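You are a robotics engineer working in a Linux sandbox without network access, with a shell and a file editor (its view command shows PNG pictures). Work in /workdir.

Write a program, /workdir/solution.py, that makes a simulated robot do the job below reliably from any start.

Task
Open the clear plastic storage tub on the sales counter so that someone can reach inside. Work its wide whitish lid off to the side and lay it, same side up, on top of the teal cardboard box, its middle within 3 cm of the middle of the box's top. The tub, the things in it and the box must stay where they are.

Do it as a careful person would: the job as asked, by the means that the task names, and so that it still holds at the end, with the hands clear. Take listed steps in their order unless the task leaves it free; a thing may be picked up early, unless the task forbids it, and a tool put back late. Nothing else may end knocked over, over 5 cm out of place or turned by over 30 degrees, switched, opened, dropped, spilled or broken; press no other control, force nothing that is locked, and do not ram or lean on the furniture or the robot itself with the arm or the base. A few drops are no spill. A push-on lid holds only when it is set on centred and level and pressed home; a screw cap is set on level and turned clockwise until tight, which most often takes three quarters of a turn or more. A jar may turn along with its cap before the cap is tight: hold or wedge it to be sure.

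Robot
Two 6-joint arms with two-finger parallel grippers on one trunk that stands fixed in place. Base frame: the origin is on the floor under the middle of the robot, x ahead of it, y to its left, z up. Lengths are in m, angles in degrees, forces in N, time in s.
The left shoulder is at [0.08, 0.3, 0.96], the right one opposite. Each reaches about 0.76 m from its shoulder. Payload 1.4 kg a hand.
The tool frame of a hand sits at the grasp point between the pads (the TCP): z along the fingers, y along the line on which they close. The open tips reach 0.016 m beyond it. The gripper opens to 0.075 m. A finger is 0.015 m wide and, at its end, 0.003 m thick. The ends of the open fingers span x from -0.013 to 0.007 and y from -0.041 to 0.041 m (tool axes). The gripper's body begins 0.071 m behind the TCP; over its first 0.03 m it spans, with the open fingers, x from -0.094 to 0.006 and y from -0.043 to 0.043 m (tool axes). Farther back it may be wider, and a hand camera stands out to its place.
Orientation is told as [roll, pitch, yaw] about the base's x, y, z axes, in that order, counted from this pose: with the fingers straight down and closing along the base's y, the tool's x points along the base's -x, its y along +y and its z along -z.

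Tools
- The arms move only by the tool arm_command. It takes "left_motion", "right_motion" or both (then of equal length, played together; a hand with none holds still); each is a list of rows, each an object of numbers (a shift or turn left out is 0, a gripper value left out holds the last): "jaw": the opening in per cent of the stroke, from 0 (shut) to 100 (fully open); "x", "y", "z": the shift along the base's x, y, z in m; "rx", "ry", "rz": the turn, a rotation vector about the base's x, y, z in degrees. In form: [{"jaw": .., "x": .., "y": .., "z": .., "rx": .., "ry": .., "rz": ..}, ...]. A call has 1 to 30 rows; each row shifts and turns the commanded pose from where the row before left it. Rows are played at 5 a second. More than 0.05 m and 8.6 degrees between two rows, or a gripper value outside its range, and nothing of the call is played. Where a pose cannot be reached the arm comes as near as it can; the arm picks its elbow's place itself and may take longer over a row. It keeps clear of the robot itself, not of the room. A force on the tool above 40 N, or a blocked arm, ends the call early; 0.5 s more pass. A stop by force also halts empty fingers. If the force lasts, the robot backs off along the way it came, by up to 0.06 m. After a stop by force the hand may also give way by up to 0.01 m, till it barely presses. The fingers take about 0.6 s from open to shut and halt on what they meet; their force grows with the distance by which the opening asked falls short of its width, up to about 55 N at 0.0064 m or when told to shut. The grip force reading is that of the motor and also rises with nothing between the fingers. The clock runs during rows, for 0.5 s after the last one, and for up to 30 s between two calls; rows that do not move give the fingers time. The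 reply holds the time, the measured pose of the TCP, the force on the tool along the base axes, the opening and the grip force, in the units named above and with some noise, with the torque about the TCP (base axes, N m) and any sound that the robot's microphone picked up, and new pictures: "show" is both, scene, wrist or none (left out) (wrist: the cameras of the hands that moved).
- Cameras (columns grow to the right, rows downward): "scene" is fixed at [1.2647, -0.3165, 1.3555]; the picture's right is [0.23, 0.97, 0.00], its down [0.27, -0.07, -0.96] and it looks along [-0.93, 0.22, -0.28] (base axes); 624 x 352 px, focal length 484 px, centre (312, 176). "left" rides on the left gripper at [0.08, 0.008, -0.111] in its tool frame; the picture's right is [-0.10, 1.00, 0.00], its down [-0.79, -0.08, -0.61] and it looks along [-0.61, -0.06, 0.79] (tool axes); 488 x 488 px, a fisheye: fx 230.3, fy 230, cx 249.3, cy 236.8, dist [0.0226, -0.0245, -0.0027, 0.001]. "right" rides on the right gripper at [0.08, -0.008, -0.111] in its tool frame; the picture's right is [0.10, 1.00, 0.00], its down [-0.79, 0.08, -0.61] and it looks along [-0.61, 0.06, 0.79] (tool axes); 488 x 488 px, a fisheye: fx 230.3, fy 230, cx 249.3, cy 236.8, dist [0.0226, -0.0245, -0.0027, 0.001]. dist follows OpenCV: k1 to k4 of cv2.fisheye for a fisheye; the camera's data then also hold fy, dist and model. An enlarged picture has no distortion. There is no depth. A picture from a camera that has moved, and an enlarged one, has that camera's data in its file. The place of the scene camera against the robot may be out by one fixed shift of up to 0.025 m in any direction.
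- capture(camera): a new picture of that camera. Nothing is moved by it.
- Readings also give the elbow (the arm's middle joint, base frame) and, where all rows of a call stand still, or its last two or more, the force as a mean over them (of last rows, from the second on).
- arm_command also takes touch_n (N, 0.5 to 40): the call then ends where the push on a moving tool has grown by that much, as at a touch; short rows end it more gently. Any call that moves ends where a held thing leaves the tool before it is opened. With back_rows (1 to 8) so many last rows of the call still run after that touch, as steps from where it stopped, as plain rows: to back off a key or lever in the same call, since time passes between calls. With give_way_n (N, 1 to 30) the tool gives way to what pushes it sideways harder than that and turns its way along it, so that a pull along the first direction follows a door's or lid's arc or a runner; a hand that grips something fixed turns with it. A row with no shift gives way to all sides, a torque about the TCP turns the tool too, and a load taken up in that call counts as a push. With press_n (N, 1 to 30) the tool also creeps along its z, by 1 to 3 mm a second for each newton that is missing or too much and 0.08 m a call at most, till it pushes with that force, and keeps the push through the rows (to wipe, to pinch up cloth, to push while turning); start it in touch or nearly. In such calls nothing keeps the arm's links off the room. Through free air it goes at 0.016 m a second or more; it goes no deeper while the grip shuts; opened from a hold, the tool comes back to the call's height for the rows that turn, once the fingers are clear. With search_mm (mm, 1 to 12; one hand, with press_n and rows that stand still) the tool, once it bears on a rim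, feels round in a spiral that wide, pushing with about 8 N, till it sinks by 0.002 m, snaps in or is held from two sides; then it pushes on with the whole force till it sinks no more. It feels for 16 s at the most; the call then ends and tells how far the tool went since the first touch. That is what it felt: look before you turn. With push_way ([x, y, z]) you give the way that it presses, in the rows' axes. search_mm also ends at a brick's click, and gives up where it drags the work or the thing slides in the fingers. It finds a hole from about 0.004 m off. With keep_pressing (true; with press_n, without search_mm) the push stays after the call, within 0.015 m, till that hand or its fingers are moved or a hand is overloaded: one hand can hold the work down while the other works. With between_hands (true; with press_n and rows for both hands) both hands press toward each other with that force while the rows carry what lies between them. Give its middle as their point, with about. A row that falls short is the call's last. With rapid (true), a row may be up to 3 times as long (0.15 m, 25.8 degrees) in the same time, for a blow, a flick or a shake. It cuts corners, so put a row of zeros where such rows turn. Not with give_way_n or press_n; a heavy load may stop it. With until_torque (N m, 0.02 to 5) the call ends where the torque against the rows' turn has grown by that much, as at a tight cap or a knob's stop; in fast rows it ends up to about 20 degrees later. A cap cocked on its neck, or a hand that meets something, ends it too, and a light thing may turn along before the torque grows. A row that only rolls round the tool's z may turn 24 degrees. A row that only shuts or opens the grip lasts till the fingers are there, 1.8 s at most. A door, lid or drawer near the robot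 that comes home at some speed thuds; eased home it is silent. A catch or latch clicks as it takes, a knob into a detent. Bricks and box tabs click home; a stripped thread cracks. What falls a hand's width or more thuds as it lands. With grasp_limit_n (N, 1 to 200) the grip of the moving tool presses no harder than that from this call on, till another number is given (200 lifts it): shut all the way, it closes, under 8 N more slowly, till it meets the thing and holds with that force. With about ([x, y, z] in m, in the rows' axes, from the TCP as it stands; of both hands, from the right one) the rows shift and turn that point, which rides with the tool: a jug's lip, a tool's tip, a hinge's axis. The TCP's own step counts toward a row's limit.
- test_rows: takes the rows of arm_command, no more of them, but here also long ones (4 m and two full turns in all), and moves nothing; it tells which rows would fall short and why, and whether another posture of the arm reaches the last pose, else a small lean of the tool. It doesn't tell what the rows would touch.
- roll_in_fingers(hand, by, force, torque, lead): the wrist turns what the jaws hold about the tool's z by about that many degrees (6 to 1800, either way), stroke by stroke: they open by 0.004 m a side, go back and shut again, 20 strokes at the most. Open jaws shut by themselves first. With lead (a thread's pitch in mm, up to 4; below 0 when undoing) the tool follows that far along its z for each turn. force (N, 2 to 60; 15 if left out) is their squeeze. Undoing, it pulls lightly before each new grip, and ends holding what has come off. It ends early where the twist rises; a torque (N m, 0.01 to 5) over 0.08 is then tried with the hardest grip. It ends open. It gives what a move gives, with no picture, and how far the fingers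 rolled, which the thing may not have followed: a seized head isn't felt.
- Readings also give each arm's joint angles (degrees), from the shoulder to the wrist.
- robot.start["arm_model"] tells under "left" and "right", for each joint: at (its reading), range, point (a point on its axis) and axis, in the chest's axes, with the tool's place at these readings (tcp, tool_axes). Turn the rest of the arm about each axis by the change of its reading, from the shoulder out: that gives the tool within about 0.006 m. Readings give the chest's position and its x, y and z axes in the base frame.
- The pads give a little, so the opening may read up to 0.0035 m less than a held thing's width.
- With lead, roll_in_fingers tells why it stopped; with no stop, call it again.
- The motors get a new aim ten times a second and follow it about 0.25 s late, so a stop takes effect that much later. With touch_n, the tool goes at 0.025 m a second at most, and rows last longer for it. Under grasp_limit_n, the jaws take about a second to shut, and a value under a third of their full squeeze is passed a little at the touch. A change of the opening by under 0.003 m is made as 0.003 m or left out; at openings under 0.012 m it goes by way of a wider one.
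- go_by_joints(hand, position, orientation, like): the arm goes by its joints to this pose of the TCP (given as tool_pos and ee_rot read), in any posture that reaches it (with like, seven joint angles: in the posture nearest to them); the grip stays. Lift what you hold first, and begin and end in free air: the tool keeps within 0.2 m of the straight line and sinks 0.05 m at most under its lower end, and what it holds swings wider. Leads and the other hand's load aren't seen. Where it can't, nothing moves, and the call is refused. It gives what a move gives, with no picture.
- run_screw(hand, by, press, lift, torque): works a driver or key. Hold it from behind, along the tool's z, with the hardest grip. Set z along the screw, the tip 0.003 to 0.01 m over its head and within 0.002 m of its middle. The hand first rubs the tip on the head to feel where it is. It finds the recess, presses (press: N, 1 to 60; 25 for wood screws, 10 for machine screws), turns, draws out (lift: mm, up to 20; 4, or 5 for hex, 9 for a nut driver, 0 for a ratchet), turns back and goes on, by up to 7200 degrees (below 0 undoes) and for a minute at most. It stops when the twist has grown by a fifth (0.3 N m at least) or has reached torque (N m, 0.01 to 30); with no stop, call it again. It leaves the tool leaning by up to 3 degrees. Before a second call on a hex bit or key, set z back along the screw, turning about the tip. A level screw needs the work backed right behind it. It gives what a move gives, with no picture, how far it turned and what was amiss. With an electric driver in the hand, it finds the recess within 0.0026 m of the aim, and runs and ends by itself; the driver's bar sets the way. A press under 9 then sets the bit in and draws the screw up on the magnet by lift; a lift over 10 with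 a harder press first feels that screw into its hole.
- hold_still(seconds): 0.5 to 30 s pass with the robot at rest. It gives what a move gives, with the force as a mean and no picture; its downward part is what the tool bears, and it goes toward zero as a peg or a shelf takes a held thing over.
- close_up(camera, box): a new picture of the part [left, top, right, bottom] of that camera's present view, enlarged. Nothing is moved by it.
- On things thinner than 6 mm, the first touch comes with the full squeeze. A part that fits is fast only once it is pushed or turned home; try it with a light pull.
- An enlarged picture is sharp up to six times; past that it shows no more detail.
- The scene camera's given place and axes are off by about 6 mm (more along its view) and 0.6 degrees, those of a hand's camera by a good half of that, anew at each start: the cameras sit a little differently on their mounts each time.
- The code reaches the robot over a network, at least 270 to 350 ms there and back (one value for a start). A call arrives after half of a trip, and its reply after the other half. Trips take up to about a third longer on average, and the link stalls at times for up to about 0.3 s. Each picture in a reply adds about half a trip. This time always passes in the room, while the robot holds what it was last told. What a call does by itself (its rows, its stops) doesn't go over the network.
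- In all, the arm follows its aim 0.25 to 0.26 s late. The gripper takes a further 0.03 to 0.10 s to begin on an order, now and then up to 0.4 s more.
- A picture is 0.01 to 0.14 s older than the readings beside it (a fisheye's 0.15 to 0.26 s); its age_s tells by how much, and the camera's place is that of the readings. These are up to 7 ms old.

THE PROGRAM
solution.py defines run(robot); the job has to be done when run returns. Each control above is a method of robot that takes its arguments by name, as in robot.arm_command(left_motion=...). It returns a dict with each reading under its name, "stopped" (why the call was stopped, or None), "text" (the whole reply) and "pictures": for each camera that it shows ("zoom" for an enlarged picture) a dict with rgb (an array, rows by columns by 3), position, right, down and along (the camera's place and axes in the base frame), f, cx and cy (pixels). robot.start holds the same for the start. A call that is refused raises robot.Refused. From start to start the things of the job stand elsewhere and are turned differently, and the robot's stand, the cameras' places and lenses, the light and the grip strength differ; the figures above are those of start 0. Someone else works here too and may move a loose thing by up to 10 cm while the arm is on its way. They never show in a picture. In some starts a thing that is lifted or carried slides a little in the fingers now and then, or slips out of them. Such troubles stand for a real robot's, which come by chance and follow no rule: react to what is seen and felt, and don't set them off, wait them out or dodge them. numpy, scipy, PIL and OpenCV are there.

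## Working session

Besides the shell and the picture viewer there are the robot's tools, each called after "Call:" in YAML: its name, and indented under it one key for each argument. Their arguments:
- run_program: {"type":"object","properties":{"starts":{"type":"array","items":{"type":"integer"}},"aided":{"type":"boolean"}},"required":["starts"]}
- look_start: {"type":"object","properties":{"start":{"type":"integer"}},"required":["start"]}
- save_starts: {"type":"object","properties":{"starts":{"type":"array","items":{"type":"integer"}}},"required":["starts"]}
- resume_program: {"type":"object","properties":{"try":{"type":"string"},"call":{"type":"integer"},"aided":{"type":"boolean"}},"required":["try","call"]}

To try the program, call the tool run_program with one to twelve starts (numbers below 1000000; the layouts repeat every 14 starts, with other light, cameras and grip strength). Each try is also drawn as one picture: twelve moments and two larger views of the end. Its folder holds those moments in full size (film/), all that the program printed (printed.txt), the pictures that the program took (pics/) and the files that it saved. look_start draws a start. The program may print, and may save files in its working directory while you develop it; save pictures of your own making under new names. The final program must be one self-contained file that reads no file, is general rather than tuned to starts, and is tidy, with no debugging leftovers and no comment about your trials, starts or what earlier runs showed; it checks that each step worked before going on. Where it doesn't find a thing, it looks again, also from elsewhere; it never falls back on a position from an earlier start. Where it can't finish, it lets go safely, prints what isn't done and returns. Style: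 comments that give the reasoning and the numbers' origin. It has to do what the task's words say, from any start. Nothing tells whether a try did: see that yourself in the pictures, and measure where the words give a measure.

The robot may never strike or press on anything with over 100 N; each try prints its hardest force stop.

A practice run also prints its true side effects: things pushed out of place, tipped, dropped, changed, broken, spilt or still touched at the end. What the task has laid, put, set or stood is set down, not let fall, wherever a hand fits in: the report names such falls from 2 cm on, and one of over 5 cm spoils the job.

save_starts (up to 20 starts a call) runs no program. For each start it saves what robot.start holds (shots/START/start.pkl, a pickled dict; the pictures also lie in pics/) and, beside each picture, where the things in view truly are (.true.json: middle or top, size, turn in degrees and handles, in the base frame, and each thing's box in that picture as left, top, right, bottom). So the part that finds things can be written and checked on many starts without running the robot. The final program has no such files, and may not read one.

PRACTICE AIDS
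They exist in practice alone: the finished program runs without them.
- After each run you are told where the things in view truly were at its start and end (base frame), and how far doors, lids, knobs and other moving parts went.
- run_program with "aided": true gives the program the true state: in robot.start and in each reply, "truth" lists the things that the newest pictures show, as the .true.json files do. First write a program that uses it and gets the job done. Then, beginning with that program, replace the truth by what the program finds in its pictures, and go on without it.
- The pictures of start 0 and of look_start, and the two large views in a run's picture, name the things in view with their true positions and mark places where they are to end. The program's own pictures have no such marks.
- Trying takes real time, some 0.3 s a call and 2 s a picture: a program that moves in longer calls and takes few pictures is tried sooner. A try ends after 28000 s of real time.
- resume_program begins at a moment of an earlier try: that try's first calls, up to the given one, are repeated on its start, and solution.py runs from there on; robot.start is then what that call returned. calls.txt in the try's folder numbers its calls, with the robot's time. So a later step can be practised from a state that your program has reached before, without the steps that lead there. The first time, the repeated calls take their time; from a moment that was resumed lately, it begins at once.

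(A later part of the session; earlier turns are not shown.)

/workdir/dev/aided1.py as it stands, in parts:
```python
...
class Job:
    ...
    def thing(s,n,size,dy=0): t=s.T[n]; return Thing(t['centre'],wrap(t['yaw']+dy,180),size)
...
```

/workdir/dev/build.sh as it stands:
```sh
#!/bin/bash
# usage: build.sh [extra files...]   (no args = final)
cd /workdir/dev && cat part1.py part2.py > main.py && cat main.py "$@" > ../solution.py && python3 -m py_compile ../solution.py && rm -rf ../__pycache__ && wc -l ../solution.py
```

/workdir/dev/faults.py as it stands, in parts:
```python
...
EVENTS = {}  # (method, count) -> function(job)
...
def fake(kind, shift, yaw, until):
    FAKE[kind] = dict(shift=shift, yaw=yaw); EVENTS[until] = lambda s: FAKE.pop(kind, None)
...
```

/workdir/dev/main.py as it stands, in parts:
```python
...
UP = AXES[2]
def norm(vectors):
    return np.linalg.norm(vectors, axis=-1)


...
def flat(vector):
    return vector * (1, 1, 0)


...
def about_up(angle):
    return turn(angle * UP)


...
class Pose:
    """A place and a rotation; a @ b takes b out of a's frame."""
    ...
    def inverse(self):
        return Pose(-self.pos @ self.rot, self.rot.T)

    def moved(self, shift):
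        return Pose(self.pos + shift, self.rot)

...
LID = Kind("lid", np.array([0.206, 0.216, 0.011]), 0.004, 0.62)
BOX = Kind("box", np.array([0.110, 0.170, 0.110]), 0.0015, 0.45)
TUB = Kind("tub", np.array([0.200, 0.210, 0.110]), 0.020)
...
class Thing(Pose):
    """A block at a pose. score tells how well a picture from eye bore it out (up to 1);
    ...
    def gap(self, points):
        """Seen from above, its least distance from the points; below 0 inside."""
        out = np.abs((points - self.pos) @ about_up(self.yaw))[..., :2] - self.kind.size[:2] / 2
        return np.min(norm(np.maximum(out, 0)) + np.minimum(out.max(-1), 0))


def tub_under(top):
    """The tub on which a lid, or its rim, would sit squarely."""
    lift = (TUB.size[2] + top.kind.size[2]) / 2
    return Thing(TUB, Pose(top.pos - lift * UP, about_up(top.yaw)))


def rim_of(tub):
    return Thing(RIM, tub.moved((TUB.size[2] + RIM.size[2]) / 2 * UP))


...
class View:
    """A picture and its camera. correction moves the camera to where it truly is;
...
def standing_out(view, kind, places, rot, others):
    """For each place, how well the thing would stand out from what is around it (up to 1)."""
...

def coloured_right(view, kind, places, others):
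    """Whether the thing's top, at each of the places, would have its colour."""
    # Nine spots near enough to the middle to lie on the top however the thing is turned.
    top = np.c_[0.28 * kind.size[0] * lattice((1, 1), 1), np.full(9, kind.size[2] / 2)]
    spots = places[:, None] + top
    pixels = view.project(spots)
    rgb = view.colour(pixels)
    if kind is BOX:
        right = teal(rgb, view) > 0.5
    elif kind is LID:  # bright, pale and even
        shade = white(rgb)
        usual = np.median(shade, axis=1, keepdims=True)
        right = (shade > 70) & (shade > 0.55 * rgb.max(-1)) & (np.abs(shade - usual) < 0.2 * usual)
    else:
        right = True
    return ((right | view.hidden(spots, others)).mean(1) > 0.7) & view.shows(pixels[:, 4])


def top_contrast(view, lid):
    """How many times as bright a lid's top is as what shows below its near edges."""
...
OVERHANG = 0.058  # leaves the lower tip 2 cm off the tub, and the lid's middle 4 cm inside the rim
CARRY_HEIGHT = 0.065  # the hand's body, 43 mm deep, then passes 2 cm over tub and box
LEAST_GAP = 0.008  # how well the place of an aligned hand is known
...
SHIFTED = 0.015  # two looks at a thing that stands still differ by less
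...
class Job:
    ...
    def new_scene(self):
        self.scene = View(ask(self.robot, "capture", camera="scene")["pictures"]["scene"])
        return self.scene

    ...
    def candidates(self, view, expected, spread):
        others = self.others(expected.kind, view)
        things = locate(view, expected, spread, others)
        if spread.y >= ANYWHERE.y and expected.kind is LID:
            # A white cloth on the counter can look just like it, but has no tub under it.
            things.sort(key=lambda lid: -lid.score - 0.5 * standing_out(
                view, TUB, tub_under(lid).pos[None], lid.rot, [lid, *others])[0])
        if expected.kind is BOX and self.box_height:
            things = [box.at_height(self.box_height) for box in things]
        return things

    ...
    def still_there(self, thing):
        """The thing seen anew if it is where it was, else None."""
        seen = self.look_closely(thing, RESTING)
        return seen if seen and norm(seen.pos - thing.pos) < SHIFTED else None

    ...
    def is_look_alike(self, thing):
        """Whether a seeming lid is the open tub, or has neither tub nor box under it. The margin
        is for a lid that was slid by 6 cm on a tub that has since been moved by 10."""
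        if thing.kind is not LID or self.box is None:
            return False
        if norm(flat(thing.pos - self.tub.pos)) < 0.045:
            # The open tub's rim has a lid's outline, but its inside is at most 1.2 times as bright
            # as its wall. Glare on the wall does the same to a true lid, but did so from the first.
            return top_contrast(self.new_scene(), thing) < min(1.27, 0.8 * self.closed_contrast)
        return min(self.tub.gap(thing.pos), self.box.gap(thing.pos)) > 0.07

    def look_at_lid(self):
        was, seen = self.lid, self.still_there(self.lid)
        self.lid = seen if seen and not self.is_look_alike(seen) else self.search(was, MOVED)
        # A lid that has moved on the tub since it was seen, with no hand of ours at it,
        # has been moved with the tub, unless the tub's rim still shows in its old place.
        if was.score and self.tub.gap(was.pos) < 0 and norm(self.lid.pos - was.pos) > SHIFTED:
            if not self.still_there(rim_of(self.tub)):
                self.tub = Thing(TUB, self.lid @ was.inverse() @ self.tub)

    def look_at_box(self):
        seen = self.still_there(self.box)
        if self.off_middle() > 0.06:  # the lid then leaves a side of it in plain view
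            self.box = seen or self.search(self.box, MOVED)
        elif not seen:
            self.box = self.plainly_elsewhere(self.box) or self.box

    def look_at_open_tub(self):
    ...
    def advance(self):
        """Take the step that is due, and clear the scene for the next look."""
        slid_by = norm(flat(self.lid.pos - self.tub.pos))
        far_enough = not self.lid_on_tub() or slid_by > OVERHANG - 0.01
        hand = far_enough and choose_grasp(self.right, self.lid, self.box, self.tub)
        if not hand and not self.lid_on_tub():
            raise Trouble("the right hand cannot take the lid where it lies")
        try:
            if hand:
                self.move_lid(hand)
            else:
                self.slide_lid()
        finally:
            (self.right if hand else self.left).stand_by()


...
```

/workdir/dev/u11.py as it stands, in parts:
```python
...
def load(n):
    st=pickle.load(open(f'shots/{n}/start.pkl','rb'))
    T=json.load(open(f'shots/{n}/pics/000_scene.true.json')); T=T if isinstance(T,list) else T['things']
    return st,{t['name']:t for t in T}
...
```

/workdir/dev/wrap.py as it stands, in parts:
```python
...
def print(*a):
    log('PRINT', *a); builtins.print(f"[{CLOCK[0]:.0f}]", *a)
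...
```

```bash
cd /workdir; grep -n "locate\|PRINT\|top_contrast" runs/045_start7002/log.txt | cut -c1-200 | head -50; ls runs/045_start7002/pics | head -40
```

```text
1:[   0.0] PRINT O only the lid moved
3:[   0.0]    locate lid [624 352] score 0.94 pos [0.6105 0.1564 1.0286] yaw 0.4 tilt 0.1 from-exp [ 60.5 156.4  -6.9] err [10.5  6.4 -6.4] 0.4 (2.4s)
5:[   0.0]    locate lid [624 352] score 0.93 pos [0.6096 0.1555 1.029 ] yaw 0.1 tilt 0.3 from-exp [-0.9 -0.9  0.4] err [ 9.6  5.5 -6. ] 0.1 (1.1s)
6:[   0.0]    top_contrast 0.995755
7:[   0.0] PRINT LOW CONTRAST 1.0 [0.6096 0.1555 1.029 ] 0.93
9:[   0.0]    locate box [624 352] score 0.91 pos [ 0.6379 -0.2773  0.9696] yaw -81.1 tilt 0.1 from-exp [  87.9 -277.3   -5.4] err [11.9  7.7 -5.4] -0.1 (3.7s)
11:[   0.0]    locate box [624 352] score 0.95 pos [ 0.6377 -0.2777  0.9698] yaw -81.0 tilt 0.1 from-exp [-0.3 -0.5  0.2] err [11.7  7.3 -5.2] -0.0 (2.0s)
16:[  21.3]    locate lid [624 352] score 0.92 pos [0.6096 0.1554 1.0288] yaw 0.1 tilt 0.3 from-exp [ 0.  -0.1 -0.1] err [ 9.6  5.4 -6.2] 0.1 (1.2s)
17:[  21.3]    locate lid fish score 0.94 pos [0.5982 0.1529 1.0248] yaw 0.5 tilt 3.7 from-exp [-11.4  -2.6  -4.2] err [ -1.8   2.9 -10.2] 0.5 (1.2s)
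21:[  26.5]    locate lid [624 352] score 0.90 pos [0.6096 0.1552 1.0289] yaw 0.1 tilt 0.3 from-exp [-0.1 -0.3 -0.1] err [ 9.6  5.2 -6.1] 0.1 (0.7s)
29:[  37.4]    locate lid [624 352] score 0.68 pos [0.5603 0.1628 1.0266] yaw 0.7 tilt 0.7 from-exp [-20.4   7.4  -2.4] err [ 8.3  9.8 -8.4] 0.7 (1.1s)
32:[  40.2]    locate lid [624 352] score 0.71 pos [0.5532 0.1603 1.0258] yaw 0.8 tilt 0.7 from-exp [-2.8  1.2 -0.8] err [ 9.2 11.3 -9.2] 0.8 (0.9s)
36:[  48.2] PRINT FAULT at look_around 2
38:[  48.2]    locate lid [624 352] score 0.51 pos [0.5998 0.1561 1.0274] yaw 0.9 tilt 0.3 from-exp [-9.8  0.6  1.7] err [59.8  7.1 -7.6] 0.9 (0.8s)
40:[  48.2]    locate lid [624 352] score 0.65 pos [0.5491 0.1603 1.0266] yaw 0.3 tilt 0.6 from-exp [-60.5   4.9   0.8] err [ 9.1 11.3 -8.4] 0.3 (0.8s)
42:[  48.2]    locate lid [624 352] score 0.84 pos [0.5494 0.1609 1.0264] yaw 0.5 tilt 0.1 from-exp [ 0.3  0.6 -0.2] err [ 9.4 11.9 -8.6] 0.5 (0.8s)
44:[  48.2]    locate rim [624 352] score 0.67 pos [0.6085 0.1513 1.0237] yaw 0.2 tilt 0.3 from-exp [-1.1 -4.2 -0.8] err [ 8.5  1.3 48.7] 0.2 (1.0s)
45:[  48.2] PRINT tub CHANGED [0.6096 0.1555 0.9685] [0.5488 0.161  0.9691] -0.1
47:[  48.2]    locate box [624 352] score 0.96 pos [ 0.6377 -0.2776  0.9697] yaw -81.1 tilt 0.1 from-exp [ 0.   0.1 -0.1] err [11.7  7.4 -5.3] -0.1 (1.0s)
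51:[  61.3]    locate lid [624 352] score 0.86 pos [0.5492 0.1601 1.0268] yaw 0.5 tilt 0.1 from-exp [-0.2 -0.8  0.4] err [ 9.2 11.1 -8.2] 0.5 (0.9s)
52:[  61.3]    locate lid fish score 0.77 pos [0.5483 0.1554 1.0295] yaw 0.4 tilt 0.3 from-exp [-1.1 -5.5  3.1] err [ 8.3  6.4 -5.5] 0.4 (1.4s)
57:[  66.0]    locate lid [624 352] score 0.85 pos [0.5493 0.1604 1.0266] yaw 0.6 tilt 0.0 from-exp [-0.1 -0.5  0.2] err [ 9.3 11.4 -8.4] 0.6 (1.0s)
58:[  66.0]    locate lid fish score 0.75 pos [0.5493 0.1608 1.0252] yaw 0.5 tilt 0.8 from-exp [-0.1 -0.1 -1.2] err [ 9.3 11.8 -9.8] 0.5 (1.4s)
62:[  70.7]    locate lid [624 352] score 0.83 pos [0.5493 0.1609 1.0265] yaw 0.6 tilt 0.1 from-exp [-0.1 -0.   0.1] err [ 9.3 11.9 -8.5] 0.6 (1.2s)
63:[  70.7]    locate lid fish score 0.74 pos [0.5473 0.1624 1.0285] yaw 0.4 tilt 1.4 from-exp [-2.1  1.5  2.1] err [ 7.3 13.4 -6.5] 0.4 (2.2s)
67:[  76.5]    locate lid [624 352] score 0.81 pos [0.5499 0.1629 1.0257] yaw 0.5 tilt 0.1 from-exp [ 0.6  2.  -0.7] err [ 9.9 13.9 -9.3] 0.5 (0.9s)
68:[  76.5]    locate lid fish score 0.74 pos [0.5512 0.1585 1.023 ] yaw -0.0 tilt 0.6 from-exp [ 1.8 -2.4 -3.4] err [ 11.2   9.5 -12. ] -0.0 (1.7s)
71:[  82.4]    locate lid [624 352] score 0.84 pos [0.5492 0.1601 1.0268] yaw 0.5 tilt 0.1 from-exp [-0.2 -0.8  0.4] err [ 9.2 11.1 -8.2] 0.5 (0.7s)
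79:[  93.2]    locate lid [624 352] score 0.38 pos [0.5417 0.1486 1.0278] yaw 2.3 tilt 4.6 from-exp [ 21.6 -12.4   1.4] err [225.7  -2.4 119.8] -5.7 (0.6s)
83:[ 100.5] PRINT Looking again, as the lid is not to be seen under the hand.
85:[ 100.5]    locate lid [624 352] score 0.30 pos [0.543  0.1555 1.0207] yaw 3.3 tilt 2.1 from-exp [22.9 -5.5 -5.7] err [ 348.  -235.5 1015.7] -54.7 (0.6s)
87:[ 100.5]    locate lid [624 352] score 0.50 pos [0.5998 0.1295 1.0269] yaw -6.7 tilt 0.3 from-exp [ 79.7 -31.5   0.5] err [ 404.8 -261.5 1021.9] -64.7 (0.8s)
89:[ 100.5]    locate lid [624 352] score 0.53 pos [0.5943 0.1273 1.0318] yaw -2.4 tilt 3.0 from-exp [-5.5 -2.2  4.9] err [ 399.3 -263.7 1026.8] -60.4 (0.8s)
91:[ 100.5]    locate box fish score 0.85 pos [ 0.6425 -0.3042  0.9964] yaw -82.1 tilt 2.7 from-exp [  4.8 -26.6  26.6] err [ 16.5 -19.2  21.4] -1.1 (1.6s)
94:[ 100.5]    locate lid fish score 0.44 pos [0.5773 0.1491 1.0581] yaw 35.7 tilt 0.9 from-exp [ 57.2 -11.9  31.7] err [ 382.3 -241.9 1053.1] -22.3 (0.9s)
95:[ 100.5] PRINT Looking again, as the lid is not to be seen.
97:[ 100.5]    locate lid [624 352] score 0.30 pos [0.5244 0.1575 1.0229] yaw -13.9 tilt 0.8 from-exp [ 4.4 -3.5 -3.5] err [ 329.4 -233.5 1017.9] -71.9 (0.6s)
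99:[ 100.5]    locate lid [624 352] score 0.50 pos [0.5997 0.1296 1.0269] yaw -6.7 tilt 0.4 from-exp [ 79.7 -31.5   0.5] err [ 404.7 -261.4 1021.9] -64.7 (0.9s)
101:[ 100.5]    locate lid [624 352] score 0.53 pos [0.5959 0.1443 1.0299] yaw -3.8 tilt 5.0 from-exp [-3.8 14.7  3. ] err [ 400.9 -246.7 1024.9] -61.8 (0.9s)
103:[ 100.5]    locate box fish score 0.86 pos [ 0.6378 -0.2782  0.9697] yaw -81.4 tilt 0.2 from-exp [ 0.1 -0.6 -0.1] err [11.8  6.8 -5.3] -0.4 (1.4s)
106:[ 100.5]    locate lid fish score 0.48 pos [0.5315 0.1547 1.0142] yaw -0.5 tilt 1.2 from-exp [ 11.5  -6.3 -12.2] err [ 336.5 -236.3 1009.2] -58.5 (0.8s)
107:[ 100.5] PRINT Looking again, as the lid is not to be seen.
109:[ 100.5]    locate lid [624 352] score 0.31 pos [0.5425 0.1564 1.0203] yaw 3.8 tilt 2.2 from-exp [22.5 -4.7 -6.1] err [ 347.5 -234.6 1015.3] -54.2 (0.7s)
111:[ 100.5]    locate lid [624 352] score 0.50 pos [0.5999 0.1299 1.0269] yaw -6.7 tilt 0.4 from-exp [ 79.8 -31.1   0.5] err [ 404.9 -261.1 1021.9] -64.7 (1.1s)
113:[ 100.5]    locate lid [624 352] score 0.53 pos [0.5943 0.1275 1.0317] yaw -2.4 tilt 3.0 from-exp [-5.6 -2.4  4.9] err [ 399.3 -263.5 1026.7] -60.4 (1.0s)
115:[ 100.5]    locate box fish score 0.86 pos [ 0.637  -0.2768  0.9701] yaw -81.4 tilt 0.4 from-exp [-0.7  0.9  0.4] err [11.   8.2 -4.9] -0.4 (1.8s)
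118:[ 100.5]    locate lid fish score 0.46 pos [0.5285 0.153  1.0148] yaw -0.4 tilt 1.1 from-exp [  8.4  -8.  -11.6] err [ 333.5 -238.  1009.8] -58.4 (0.7s)
119:[ 100.5] PRINT Looking again, as the lid is not to be seen.
121:[ 100.5]    locate lid [624 352] score 0.28 pos [0.5239 0.1551 1.0242] yaw -14.0 tilt 0.9 from-exp [ 3.8 -5.9 -2.2] err [ 328.9 -235.9 1019.2] -72.0 (0.5s)
123:[ 100.5]    locate lid [624 352] score 0.50 pos [0.5998 0.1295 1.0269] yaw -6.7 tilt 0.4 from-exp [ 79.7 -31.6   0.5] err [ 404.8 -261.5 1021.9] -64.7 (1.0s)
000_left.json
000_left.png
000_right.json
000_right.png
000_scene.json
000_scene.png
001_scene.json
001_scene.png
002_zoom.json
002_zoom.png
003_scene.json
003_scene.png
004_zoom.json
004_zoom.png
008_left.json
008_left.png
009_zoom.json
009_zoom.png
012_zoom.json
012_zoom.png
021_zoom.json
021_zoom.png
023_zoom.json
023_zoom.png
029_zoom.json
029_zoom.png
030_scene.json
030_scene.png
031_zoom.json
031_zoom.png
032_zoom.json
032_zoom.png
033_zoom.json
033_zoom.png
036_left.json
036_left.png
037_zoom.json
037_zoom.png
039_left.json
039_left.png
```

View /workdir/runs/045_start7002/film.png

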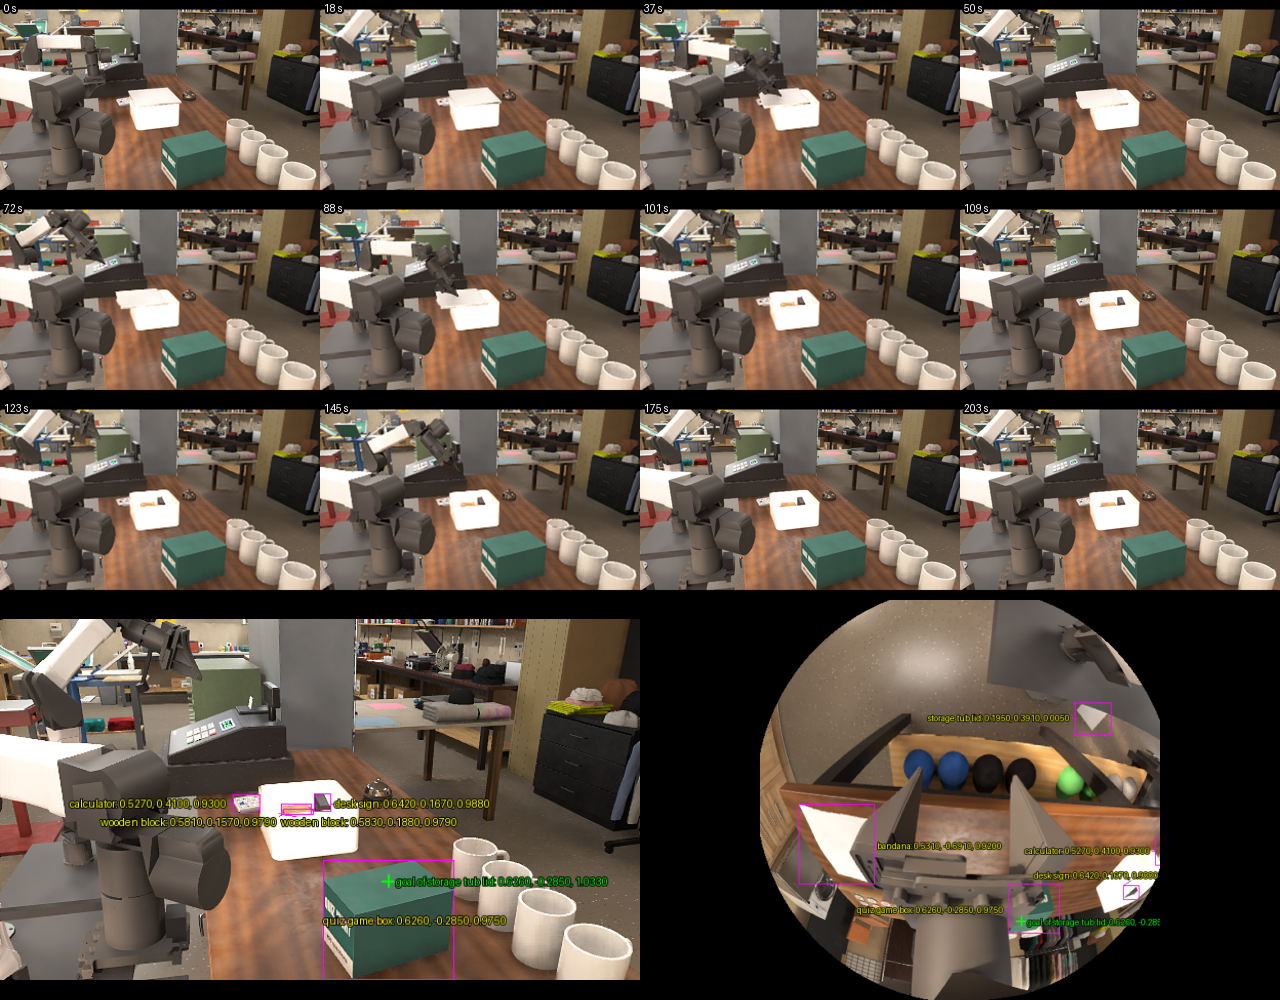

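```bash
cd /workdir/dev; cat w6.py; echo ----; grep -l tubset *.py; echo ---; cat $(grep -l "dump.*tubset" *.py | head -1); ls ../shots | wc -l; ls -d ../runs/* | wc -l; du -sh ../runs
```

```text
import sys,glob,json,pickle,os,numpy as np
from PIL import Image
exec(open('/workdir/dev/main.py').read())
def pic(p):
    d=json.load(open(p[:-4]+'.json')); d['rgb']=np.asarray(Image.open(p).convert('RGB')); return d
def ratio(view,lid):
    points, numbers = edge_points(LID, 0.01)
    near = points[sight(LID, points, numbers, lid.inverse().carry(view.eye))[1]]
    top = view.project(lid.carry(near * (0.8, 0.8, 1))); below = view.project(lid.carry(near) - 0.02 * UP)
    r=(white(view.colour(top)) / (white(view.colour(below)) + 1))[view.shows(below)]
    return np.median(r) if len(r) else np.nan
if __name__=='__main__':
    part=int(sys.argv[1]); cache='/workdir/dev/ratio%d.pkl'%part
    out=pickle.load(open(cache,'rb')) if os.path.exists(cache) else {}
    for n in sorted(map(int,os.listdir('/workdir/shots'))):
        if n%2!=part or n in out: continue
        p='/workdir/shots/%d/pics/000_scene'%n
        t=[x for x in json.load(open(p+'.true.json')) if x['name']=='storage tub lid'] if isinstance(json.load(open(p+'.true.json')),list) else [x for x in json.load(open(p+'.true.json'))['things'] if x['name']=='storage tub lid']
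        v=View(pic(p+'.png'))
        b=locate(v,Thing(LID,Pose(t[0]['centre'])),Spread(.015,.015,.015,.6,1))[0]
        out[n]=(ratio(v,b),b.score)
    pickle.dump(out,open(cache,'wb'))
----
u13.py
u2.py
u3.py
u4.py
u5.py
u6.py
u7.py
u8.py
---
# build a data set: scene pictures with lid/box/tub poses
import sys, glob, json, pickle, cv2, numpy as np
sys.path.insert(0,'dev')
from main import *
def pic(p):
    d=json.load(open(p[:-4]+'.json')); d['rgb']=cv2.imread(p)[...,::-1].copy(); return d
def one(d):
    P=lambda n,k: d+'/pics/%03d_%s.png'%(n,k)
    import os
    sc=[int(p.split('/')[-1][:3]) for p in sorted(glob.glob(d+'/pics/*_scene.png'))]
    if sc[:3]!=[0,1,3] or len(sc)!=6: return None
    v=lambda n,k: View(pic(P(n,k)))
    box=locate(v(1,'scene'),Thing(BOX,FIRST_GUESS),ANYWHERE)[0]
    box=locate(v(2,'zoom'),box,ANYWHERE._replace(x=.014,y=.014,z=.014))[0]
    c=locate(v(3,'scene'),Thing(LID,FIRST_GUESS.moved(LID_LIFT*UP)),ANYWHERE,[box])
    c.sort(key=lambda lid: -lid.score-0.5*standing_out(v(3,'scene'),TUB,tub_under(lid).pos[None],lid.rot,[lid,box])[0])
    lid=locate(v(4,'zoom'),c[0],ANYWHERE._replace(x=.014,y=.014,z=.014),[box])[0]
    tub=tub_under(lid)
    try:
        slid=locate(v(sc[3]-2,'zoom'),lid,MOVED,[box])[0]
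        held=locate(v(sc[4]-2,'zoom'),Thing(LID,slid.moved(0.065*UP)),SLID,[box])[0]
        end=locate(v(sc[5]-2,'zoom'),Thing(LID,Pose(box.pos+LID_LIFT*UP)),Spread(.014,.014,.008,.6,60),[box])[0]
    except Exception as e: return None
    T=lambda t:(t.pos,t.rot,t.score)
    return dict(d=d,box=T(box),tub=T(tub),closed=(T(lid),P(3,'scene'),P(4,'zoom')),slid=(T(slid),P(sc[3],'scene'),P(sc[3]-2,'zoom')),held=(T(held),P(sc[4],'scene'),P(sc[4]-2,'zoom')),end=(T(end),P(sc[5],'scene'),P(sc[5]-2,'zoom')))
if __name__=='__main__':
    from multiprocessing import Pool
    ds=sorted(glob.glob('runs/01[89]_*')+glob.glob('runs/02[235]_*')+glob.glob('runs/01[3-7]_*'))
    with Pool(2) as p: out=[o for o in p.map(one,ds) if o]
    pickle.dump(out,open('dev/tubset.pkl','wb'))
    for o in out: print(o['d'],[round(o[k][0][2],2) for k in('closed','slid','held','end')])
240
192
5.4G	../runs
```

```bash
cd /workdir; cat > dev/x1.py <<'EOF'
import sys, glob, json, pickle, cv2, numpy as np
sys.path.insert(0,'dev')
from main import *
def pic(p):
    d=json.load(open(p[:-4]+'.json')); d['rgb']=cv2.imread(p)[...,::-1].copy(); return d
S=pickle.load(open('dev/tubset.pkl','rb'))
print(len(S))
T=lambda k,t: Thing(k,Pose(t[0],t[1]),t[2])
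def so(v,tub,others): return standing_out(v,TUB,tub.pos[None],tub.rot,others)[0]
A={d:[] for d in (0.02,0.03,0.05,0.08,0.10)}; B=[]; C={d:[] for d in A}
for o in S:
    box,tub=T(BOX,o['box']),T(TUB,o['tub'])
    lid=T(LID,o['closed'][0]); v=View(pic(o['closed'][1]))
    t=so(v,tub,[lid,box])
    for d in A:
        for a in range(0,360,45):
            A[d].append(t-so(v,Thing(TUB,tub.moved(d*about_up(a)[:,0])),[lid,box]))
    lid=T(LID,o['slid'][0]); v=View(pic(o['slid'][1]))
    if lid.score>0.62:
        t=so(v,tub,[lid,box])
        B.append((t,t-so(v,tub_under(lid),[lid,box])))
        for d in A:
            for a in range(0,360,45):
                C[d].append(t-so(v,Thing(TUB,tub.moved(d*about_up(a)[:,0])),[lid,box]))
for n,X in (('closed',A),('slid',C)):
  for d in X:
    x=np.array(X[d]); print(n,d,len(x),'wrong %.3f'%(x<0).mean(),np.percentile(x,[0,1,5,50]).round(2))
B=np.array(B); print('true',np.sort(B[:,0]).round(2)); print('lead',np.sort(B[:,1]).round(2))
EOF
OMP_NUM_THREADS=1 python3 dev/x1.py
```

```text
46
closed 0.02 368 wrong 0.019 [-0.12 -0.02  0.04  0.42]
closed 0.03 368 wrong 0.011 [-0.08  0.02  0.16  0.54]
closed 0.05 368 wrong 0.003 [-0.04  0.06  0.21  0.6 ]
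closed 0.08 368 wrong 0.000 [0.03 0.12 0.23 0.63]
closed 0.1 368 wrong 0.000 [0.04 0.1  0.24 0.62]
slid 0.02 360 wrong 0.025 [-0.12 -0.02  0.04  0.44]
slid 0.03 360 wrong 0.014 [-0.09 -0.01  0.16  0.59]
slid 0.05 360 wrong 0.003 [-0.04  0.06  0.22  0.68]
slid 0.08 360 wrong 0.000 [0.04 0.11 0.22 0.69]
slid 0.1 360 wrong 0.003 [-0.11  0.1   0.26  0.68]
true [0.31 0.47 0.59 0.6  0.61 0.61 0.62 0.63 0.65 0.65 0.65 0.66 0.67 0.69
 0.69 0.71 0.73 0.75 0.78 0.79 0.79 0.8  0.85 0.86 0.86 0.87 0.9  0.9
 0.91 0.91 0.92 0.92 0.93 0.95 0.95 0.96 0.96 0.97 0.98 0.99 0.99 1.
 1.   1.   1.  ]
lead [0.15 0.24 0.26 0.28 0.29 0.3  0.31 0.37 0.45 0.45 0.45 0.46 0.49 0.49
 0.51 0.52 0.53 0.54 0.54 0.55 0.58 0.59 0.59 0.6  0.6  0.61 0.63 0.63
 0.64 0.64 0.64 0.69 0.69 0.7  0.73 0.73 0.77 0.77 0.78 0.81 0.81 0.81
 0.82 0.83 0.84]
```

```bash
cd /workdir/dev && python3 - <<'EOF'
p1=open('part1.py').read(); p2=open('part2.py').read()
old='''def coloured_right(view, kind, places, others):'''
new='''def tub_contrast(view, tub, others):
    return standing_out(view, TUB, tub.pos[None], tub.rot, others)[0]


def coloured_right(view, kind, places, others):'''
assert p1.count(old)==1; p1=p1.replace(old,new)
old='''            things.sort(key=lambda lid: -lid.score - 0.5 * standing_out(
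                view, TUB, tub_under(lid).pos[None], lid.rot, [lid, *others])[0])
'''
new='''            things.sort(key=lambda lid: -lid.score
                        - 0.5 * tub_contrast(view, tub_under(lid), [lid, *others]))
'''
assert p2.count(old)==1; p2=p2.replace(old,new)
old='''        # A lid that has moved on the tub since it was seen, with no hand of ours at it,
        # has been moved with the tub, unless the tub's rim still shows in its old place.
        if was.score and self.tub.gap(was.pos) < 0 and norm(self.lid.pos - was.pos) > SHIFTED:
            if not self.still_there(rim_of(self.tub)):
                self.tub = Thing(TUB, self.lid @ was.inverse() @ self.tub)
'''
new='''        if was.score and self.tub.gap(was.pos) < 0 and norm(self.lid.pos - was.pos) > SHIFTED:
            self.follow_tub(Thing(TUB, self.lid @ was.inverse() @ self.tub))

    def follow_tub(self, moved):
        """The lid has moved with no hand of ours at it: has the tub gone along? A mistake would
        have the lid slid off the tub, so both its outline and its rim must tell so."""
        others = self.others(TUB, self.scene)
        there, here = (tub_contrast(self.scene, tub, others) for tub in (moved, self.tub))
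        if there > here and not self.still_there(rim_of(self.tub)):
            self.tub = moved
'''
assert p2.count(old)==1; p2=p2.replace(old,new)
old='''        """Whether a seeming lid is the open tub, or has neither tub nor box under it. The margin
        is for a lid that was slid by 6 cm on a tub that has since been moved by 10."""
        if thing.kind is not LID or self.box is None:
            return False
        if norm(flat(thing.pos - self.tub.pos)) < 0.045:
            # The open tub's rim has a lid's outline, but its inside is at most 1.2 times as bright
            # as its wall. Glare on the wall does the same to a true lid, but did so from the first.
            return top_contrast(self.new_scene(), thing) < min(1.27, 0.8 * self.closed_contrast)
        return min(self.tub.gap(thing.pos), self.box.gap(thing.pos)) > 0.07
'''
new='''        """Whether a seeming lid is the open tub, or has neither tub nor box under it."""
        if thing.kind is not LID or self.box is None:
            return False
        if norm(flat(thing.pos - self.tub.pos)) < FAR_ENOUGH:
            # The open tub's rim has a lid's outline, but its inside is at most 1.2 times as bright
            # as its wall. Glare can light the wall up as much beside a true lid, so the contrast
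            # must also have fallen since the first look.
            return top_contrast(self.new_scene(), thing) < min(1.27, 0.8 * self.closed_contrast)
        # The margin is for a lid that was slid by 6 cm on a tub that has since been moved by 10.
        return min(self.tub.gap(thing.pos), self.box.gap(thing.pos)) > 0.07
'''
assert p2.count(old)==1; p2=p2.replace(old,new)
old='''CARRY_HEIGHT = 0.065'''
new='''FAR_ENOUGH = 0.048  # an overhang that still leaves that tip 1 cm
CARRY_HEIGHT = 0.065'''
assert p2.count(old)==1; p2=p2.replace(old,new)
old='''slid_by > OVERHANG - 0.01
'''
new='''slid_by > FAR_ENOUGH
'''
assert p2.count(old)==1; p2=p2.replace(old,new)
open('part1.py','w').write(p1); open('part2.py','w').write(p2)
EOF
cat > sc7.py <<'EOF'
def believe(shift, yaw, lid=True, tub=True):
    def ev(s):
        c = Pose(s.tub.pos); e = Pose(c.pos + (*shift, 0), about_up(yaw)) @ c.inverse()
        if lid: s.lid = Thing(LID, e @ s.lid, 0.95, s.lid.eye)
        if tub: s.tub = Thing(TUB, e @ s.tub)
    return ev
def closed_belief(s): s.lid = Thing(LID, Pose(flat(s.tub.pos) + s.lid.pos[2] * UP, s.lid.rot), 0.95, s.lid.eye)
def scenario(n):
    if n == 0: print('D tub moved on the way'); fake('lid', (0.04, 0.09), 15, ('confirm_lid', 1))
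    if n == 1: print('E tub moved just before the touch'); fake('lid', (-0.07, 0.04), -10, ('confirm_lid', 2))
    if n == 4: print('N tub moved with the slid lid'); EVENTS['advance', 2] = believe((0.05, 0.06), 10)
    if n in (2, 3, 9): print('O only the lid moved'); EVENTS['look_around', 2] = closed_belief
    if n == 7: print('N2 tub moved along the slide'); EVENTS['advance', 2] = believe((0.0, 0.04), 0)
    if n == 5: print('D2 tub moved 3 cm on the way'); fake('lid', (0.03, 0.0), 0, ('confirm_lid', 1))
EOF
./build.sh wrap.py faults.py sc7.py; awk 'length>100' main.py
```

```text
1280 ../solution.py
```

Call:
run_program:
  starts: [7002,0,1,4,7,5,9]
  aided: true

```text
start 7002: the program ran to its end; ended at 170 s after 83 calls; force stops 0; side effects: none; picture: runs/046_start7002/film.png
truly, at the start (base frame, m): storage tub lid middle [0.6, 0.15, 1.035], turned -90.0 degrees; quiz game box middle [0.626, -0.285, 0.975], turned 99.0 degrees; calculator middle [0.527, 0.41, 0.93], turned -85.0 degrees; till void key middle [0.416, 0.581, 1.096], slid to -0.0 (shut 0.0, open 0.002); clear storage tub middle [0.6, 0.15, 0.975], turned -90.0 degrees; bandana middle [0.531, -0.691, 0.92], its own corners [[0.386, -0.544, 0.921], [0.383, -0.825, 0.921], [0.667, -0.833, 0.921], [0.67, -0.551, 0.921]], 100% lying open; till cash drawer middle [0.395, 0.7, 0.956], slid to 0.0 (shut 0.0, open 0.3)
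truly, at the end (base frame, m): storage tub lid middle [0.626, -0.287, 1.035], turned -71.0 degrees; quiz game box middle [0.626, -0.285, 0.975], turned 99.0 degrees; calculator middle [0.527, 0.41, 0.93], turned -85.0 degrees; wooden block middle [0.583, 0.188, 0.979], turned -92.0 degrees; wooden block middle [0.581, 0.157, 0.979], turned -92.0 degrees; bandana middle [0.531, -0.691, 0.92], its own corners [[0.386, -0.544, 0.921], [0.383, -0.825, 0.921], [0.667, -0.833, 0.921], [0.67, -0.551, 0.921]], 100% lying open
truly, parts that move: till void key slides from 0 (shut) to 2 (open) mm: -0 at the start, -0 to -0 on the way, -0 at the end; till cash drawer slides from 0 (shut) to 300 (open) mm: 0 at the start, 0 to 0 on the way, 0 at the end; till five key slides from 0 (shut) to 2 (open) mm: -0 at the start, -0 to -0 on the way, -0 at the end; till one key slides from 0 (shut) to 2 (open) mm: -0 at the start, -0 to -0 on the way, -0 at the end
[0] O only the lid moved
[0] LOW CONTRAST 1.0 [0.6096 0.1555 1.029 ] 0.93
[46] FAULT at look_around 2
[163] Done: the lid lies on the box, 2 mm from its middle.

start 0: the program ran to its end; ended at 133 s after 72 calls; force stops 0; side effects: none; picture: runs/046_start0/film.png
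truly, at the start (base frame, m): storage tub lid middle [0.55, 0.15, 1.035], turned -90.0 degrees; quiz game box middle [0.584, -0.079, 0.975], turned 30.0 degrees; clear storage tub middle [0.55, 0.15, 0.975], turned -90.0 degrees; calculator middle [0.56, 0.41, 0.93], turned -85.0 degrees; bandana middle [0.481, -0.691, 0.92], its own corners [[0.336, -0.544, 0.921], [0.333, -0.825, 0.921], [0.617, -0.833, 0.921], [0.62, -0.551, 0.921]], 100% lying open; till cash drawer middle [0.345, 0.7, 0.956], slid to 0.0 (shut 0.0, open 0.3)
truly, at the end (base frame, m): storage tub lid middle [0.583, -0.086, 1.035], turned -89.0 degrees; quiz game box middle [0.584, -0.079, 0.975], turned 30.0 degrees; wooden block middle [0.533, 0.188, 0.979], turned -92.0 degrees; wooden block middle [0.531, 0.157, 0.979], turned -92.0 degrees; calculator middle [0.56, 0.41, 0.93], turned -85.0 degrees; desk sign middle [0.592, 0.167, 0.988], turned -95.0 degrees; bandana middle [0.481, -0.691, 0.92], its own corners [[0.336, -0.544, 0.921], [0.333, -0.825, 0.921], [0.617, -0.833, 0.921], [0.62, -0.551, 0.921]], 100% lying open; card stack middle [0.55, 0.17, 0.945], turned -90.0 degrees; clear storage tub middle [0.55, 0.15, 0.975], turned -90.0 degrees
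truly, parts that move: till cash drawer slides from 0 (shut) to 300 (open) mm: 0 at the start, 0 to 0 on the way, 0 at the end; till cash key slides from 0 (shut) to 2 (open) mm: -0 at the start, -0 to -0 on the way, -0 at the end
[0] D tub moved on the way
[0] LOW CONTRAST 0.96 [0.5935 0.2449 1.0415] 0.95
[16] FAULT at confirm_lid 1
[21] Looking again, as the lid is no longer where it was.
[21] tub CHANGED [0.5935 0.2449 0.981 ] [0.5536 0.1547 0.9811] -0.8
[129] Done: the lid lies on the box, 7 mm from its middle.

start 1: the program ran to its end; ended at 158 s after 85 calls; force stops 0; side effects: none; picture: runs/046_start1/film.png
truly, at the start (base frame, m): storage tub lid middle [0.55, 0.15, 1.035], turned -90.0 degrees; quiz game box middle [0.571, -0.126, 0.975], turned -142.0 degrees; calculator middle [0.355, 0.41, 0.93], turned -85.0 degrees; clear storage tub middle [0.55, 0.15, 0.975], turned -90.0 degrees; bandana middle [0.481, -0.691, 0.92], its own corners [[0.336, -0.544, 0.921], [0.333, -0.825, 0.921], [0.617, -0.833, 0.921], [0.62, -0.551, 0.921]], 100% lying open; till cash drawer middle [0.345, 0.7, 0.956], slid to 0.0 (shut 0.0, open 0.3)
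truly, at the end (base frame, m): storage tub lid middle [0.571, -0.125, 1.035], turned -95.0 degrees; quiz game box middle [0.571, -0.126, 0.975], turned -142.0 degrees; calculator middle [0.355, 0.41, 0.93], turned -85.0 degrees; wooden block middle [0.533, 0.188, 0.979], turned -92.0 degrees; wooden block middle [0.531, 0.157, 0.979], turned -92.0 degrees; desk sign middle [0.592, 0.167, 0.988], turned -95.0 degrees; clear storage tub middle [0.55, 0.15, 0.975], turned -90.0 degrees; bandana middle [0.481, -0.691, 0.92], its own corners [[0.336, -0.544, 0.921], [0.333, -0.825, 0.921], [0.617, -0.833, 0.921], [0.62, -0.551, 0.921]], 100% lying open
truly, parts that move: till cash drawer slides from 0 (shut) to 300 (open) mm: 0 at the start, 0 to 0 on the way, 0 at the end; till cash key slides from 0 (shut) to 2 (open) mm: -0 at the start, -0 to -0 on the way, -0 at the end; till void key slides from 0 (shut) to 2 (open) mm: -0 at the start, -0 to -0 on the way, -0 at the end
[0] E tub moved just before the touch
[0] LOW CONTRAST 1.0 [0.473  0.2011 1.0385] 0.95
[22] FAULT at confirm_lid 2
[27] Looking again, as the lid is no longer where it was.
[27] tub CHANGED [0.473  0.2011 0.978 ] [0.5431 0.1609 0.978 ] 0.3
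[154] Done: the lid lies on the box, 2 mm from its middle.

start 4: the program ran to its end; ended at 142 s after 74 calls; force stops 0; side effects: none; picture: runs/046_start4/film.png
truly, at the start (base frame, m): storage tub lid middle [0.6, 0.15, 1.035], turned -90.0 degrees; quiz game box middle [0.597, -0.272, 0.975], turned -139.0 degrees; calculator middle [0.5, 0.38, 0.93], turned -85.0 degrees; clear storage tub middle [0.6, 0.15, 0.975], turned -90.0 degrees; bandana middle [0.531, -0.691, 0.92], its own corners [[0.386, -0.544, 0.921], [0.383, -0.825, 0.921], [0.667, -0.833, 0.921], [0.67, -0.551, 0.921]], 100% lying open; till cash drawer middle [0.395, 0.7, 0.956], slid to 0.0 (shut 0.0, open 0.3)
truly, at the end (base frame, m): storage tub lid middle [0.599, -0.272, 1.035], turned -91.0 degrees; quiz game box middle [0.597, -0.272, 0.975], turned -139.0 degrees; calculator middle [0.5, 0.38, 0.93], turned -85.0 degrees; wooden block middle [0.583, 0.188, 0.979], turned -92.0 degrees; wooden block middle [0.581, 0.157, 0.979], turned -92.0 degrees; desk sign middle [0.642, 0.167, 0.988], turned -95.0 degrees; card stack middle [0.6, 0.17, 0.945], turned -90.0 degrees; clear storage tub middle [0.6, 0.15, 0.975], turned -90.0 degrees; bandana middle [0.531, -0.691, 0.92], its own corners [[0.386, -0.544, 0.921], [0.383, -0.825, 0.921], [0.667, -0.833, 0.921], [0.67, -0.551, 0.921]], 100% lying open
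truly, parts that move: till cash drawer slides from 0 (shut) to 300 (open) mm: 0 at the start, 0 to 0 on the way, 0 at the end
[0] N tub moved with the slid lid
[43] FAULT at advance 2
[60] Looking again, as the lid is no longer where it was.
[60] tub CHANGED [0.6449 0.1971 0.987 ] [0.5946 0.137  0.9869] 0.3
[138] Done: the lid lies on the box, 1 mm from its middle.

start 7: the program ran to its end; ended at 160 s after 73 calls; force stops 0; side effects: none; picture: runs/046_start7/film.png
truly, at the start (base frame, m): storage tub lid middle [0.6, 0.15, 1.035], turned -90.0 degrees; quiz game box middle [0.517, -0.097, 0.975], turned 114.0 degrees; calculator middle [0.457, 0.41, 0.93], turned -85.0 degrees; till cash key middle [0.347, 0.581, 1.074], slid to -0.0 (shut 0.0, open 0.002); till void key middle [0.416, 0.581, 1.096], slid to -0.0 (shut 0.0, open 0.002); clear storage tub middle [0.6, 0.15, 0.975], turned -90.0 degrees; bandana middle [0.531, -0.691, 0.92], its own corners [[0.386, -0.544, 0.921], [0.383, -0.825, 0.921], [0.667, -0.833, 0.921], [0.67, -0.551, 0.921]], 100% lying open; till cash drawer middle [0.395, 0.7, 0.956], slid to 0.0 (shut 0.0, open 0.3)
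truly, at the end (base frame, m): storage tub lid middle [0.509, -0.095, 1.035], turned -105.0 degrees; quiz game box middle [0.517, -0.097, 0.975], turned 114.0 degrees; calculator middle [0.457, 0.41, 0.93], turned -85.0 degrees; wooden block middle [0.583, 0.188, 0.979], turned -92.0 degrees; wooden block middle [0.581, 0.157, 0.979], turned -92.0 degrees; desk sign middle [0.642, 0.167, 0.988], turned -95.0 degrees; bandana middle [0.531, -0.691, 0.92], its own corners [[0.386, -0.544, 0.921], [0.383, -0.825, 0.921], [0.667, -0.833, 0.921], [0.67, -0.551, 0.921]], 100% lying open; card stack middle [0.6, 0.17, 0.945], turned -90.0 degrees; clear storage tub middle [0.6, 0.15, 0.975], turned -90.0 degrees
truly, parts that move: till cash key slides from 0 (shut) to 2 (open) mm: -0 at the start, -0 to -0 on the way, -0 at the end; till void key slides from 0 (shut) to 2 (open) mm: -0 at the start, -0 to -0 on the way, -0 at the end; till cash drawer slides from 0 (shut) to 300 (open) mm: 0 at the start, 0 to 0 on the way, 0 at the end
[0] N2 tub moved along the slide
[49] FAULT at advance 2
[70] Looking again, as the lid is no longer where it was.
[70] tub CHANGED [0.5854 0.185  0.9708] [0.5859 0.1451 0.971 ] -0.3
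[156] Done: the lid lies on the box, 10 mm from its middle.

start 5: the program ran to its end; ended at 142 s after 74 calls; force stops 0; side effects: none; picture: runs/046_start5/film.png
truly, at the start (base frame, m): storage tub lid middle [0.6, 0.2, 1.035], turned -90.0 degrees; quiz game box middle [0.603, -0.039, 0.975], turned -165.0 degrees; calculator middle [0.539, 0.46, 0.93], turned -85.0 degrees; clear storage tub middle [0.6, 0.2, 0.975], turned -90.0 degrees; bandana middle [0.531, -0.641, 0.92], its own corners [[0.386, -0.494, 0.921], [0.383, -0.775, 0.921], [0.667, -0.783, 0.921], [0.67, -0.501, 0.921]], 100% lying open
truly, at the end (base frame, m): storage tub lid middle [0.595, -0.043, 1.035], turned -95.0 degrees; quiz game box middle [0.603, -0.039, 0.975], turned -165.0 degrees; wooden block middle [0.583, 0.238, 0.979], turned -92.0 degrees; calculator middle [0.539, 0.46, 0.93], turned -85.0 degrees; wooden block middle [0.581, 0.207, 0.979], turned -92.0 degrees; bandana middle [0.531, -0.641, 0.92], its own corners [[0.386, -0.494, 0.921], [0.383, -0.775, 0.921], [0.667, -0.783, 0.921], [0.67, -0.501, 0.921]], 100% lying open; desk sign middle [0.642, 0.217, 0.988], turned -95.0 degrees; clear storage tub middle [0.6, 0.2, 0.975], turned -90.0 degrees
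truly, parts that move: till void key slides from 0 (shut) to 2 (open) mm: -0 at the start, -0 to -0 on the way, -0 at the end; till cash key slides from 0 (shut) to 2 (open) mm: -0 at the start, -0 to -0 on the way, -0 at the end; till five key slides from 0 (shut) to 2 (open) mm: -0 at the start, -0 to -0 on the way, -0 at the end; till one key slides from 0 (shut) to 2 (open) mm: -0 at the start, -0 to -0 on the way, -0 at the end
[0] D2 tub moved 3 cm on the way
[19] FAULT at confirm_lid 1
[25] Looking again, as the lid is no longer where it was.
[25] tub CHANGED [0.63   0.2088 0.982 ] [0.5993 0.2097 0.9813] 0.0
[138] Done: the lid lies on the box, 8 mm from its middle.

start 9: the program ran to its end; ended at 123 s after 67 calls; force stops 0; side effects: none; picture: runs/046_start9/film.png
truly, at the start (base frame, m): storage tub lid middle [0.55, 0.15, 1.035], turned -90.0 degrees; quiz game box middle [0.537, -0.113, 0.975], turned 43.0 degrees; calculator middle [0.45, 0.366, 0.93], turned -85.0 degrees; clear storage tub middle [0.55, 0.15, 0.975], turned -90.0 degrees; bandana middle [0.481, -0.691, 0.92], its own corners [[0.336, -0.544, 0.921], [0.333, -0.825, 0.921], [0.617, -0.833, 0.921], [0.62, -0.551, 0.921]], 100% lying open; till cash drawer middle [0.345, 0.7, 0.956], slid to 0.0 (shut 0.0, open 0.3)
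truly, at the end (base frame, m): storage tub lid middle [0.537, -0.114, 1.035], turned -95.0 degrees; quiz game box middle [0.537, -0.113, 0.975], turned 43.0 degrees; calculator middle [0.45, 0.366, 0.93], turned -85.0 degrees; wooden block middle [0.533, 0.188, 0.979], turned -92.0 degrees; wooden block middle [0.531, 0.157, 0.979], turned -92.0 degrees; desk sign middle [0.592, 0.167, 0.988], turned -95.0 degrees; bandana middle [0.481, -0.691, 0.92], its own corners [[0.336, -0.544, 0.921], [0.333, -0.825, 0.921], [0.617, -0.833, 0.921], [0.62, -0.551, 0.921]], 100% lying open; card stack middle [0.55, 0.17, 0.945], turned -90.0 degrees; clear storage tub middle [0.55, 0.15, 0.975], turned -90.0 degrees
truly, parts that move: till cash drawer slides from 0 (shut) to 300 (open) mm: 0 at the start, 0 to 0 on the way, 0 at the end
[0] O only the lid moved
[44] FAULT at look_around 2
[120] Done: the lid lies on the box, 1 mm from its middle.
```

```bash
cd /workdir/dev && cp part1.py part1_v8.py && cp part2.py part2_v8.py && ./build.sh && cd .. && awk 'length>100' solution.py; python3 -m pyflakes solution.py 2>&1 | head; python3 - <<'EOF'
import ast,re
src=open('/workdir/solution.py').read()
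t=ast.parse(src)
names=set()
for n in ast.walk(t):
    if isinstance(n,(ast.FunctionDef,ast.ClassDef)): names.add(n.name)
for n in t.body:
    if isinstance(n,ast.Assign):
        for x in n.targets:
            if isinstance(x,ast.Name): names.add(x.id)
for n in sorted(names):
    if len(re.findall(r'\b'+n+r'\b',src))<2 and not n.startswith('__'): print('unused',n)
print(re.findall(r'open\(|pickle|truth|trial|start \d|earlier run',src))
EOF
md5sum solution.py
```

```text
1135 ../solution.py
python3.13: No module named pyflakes
[]
741e5b3e87b0b67bfcfe408ac118779b  solution.py
```

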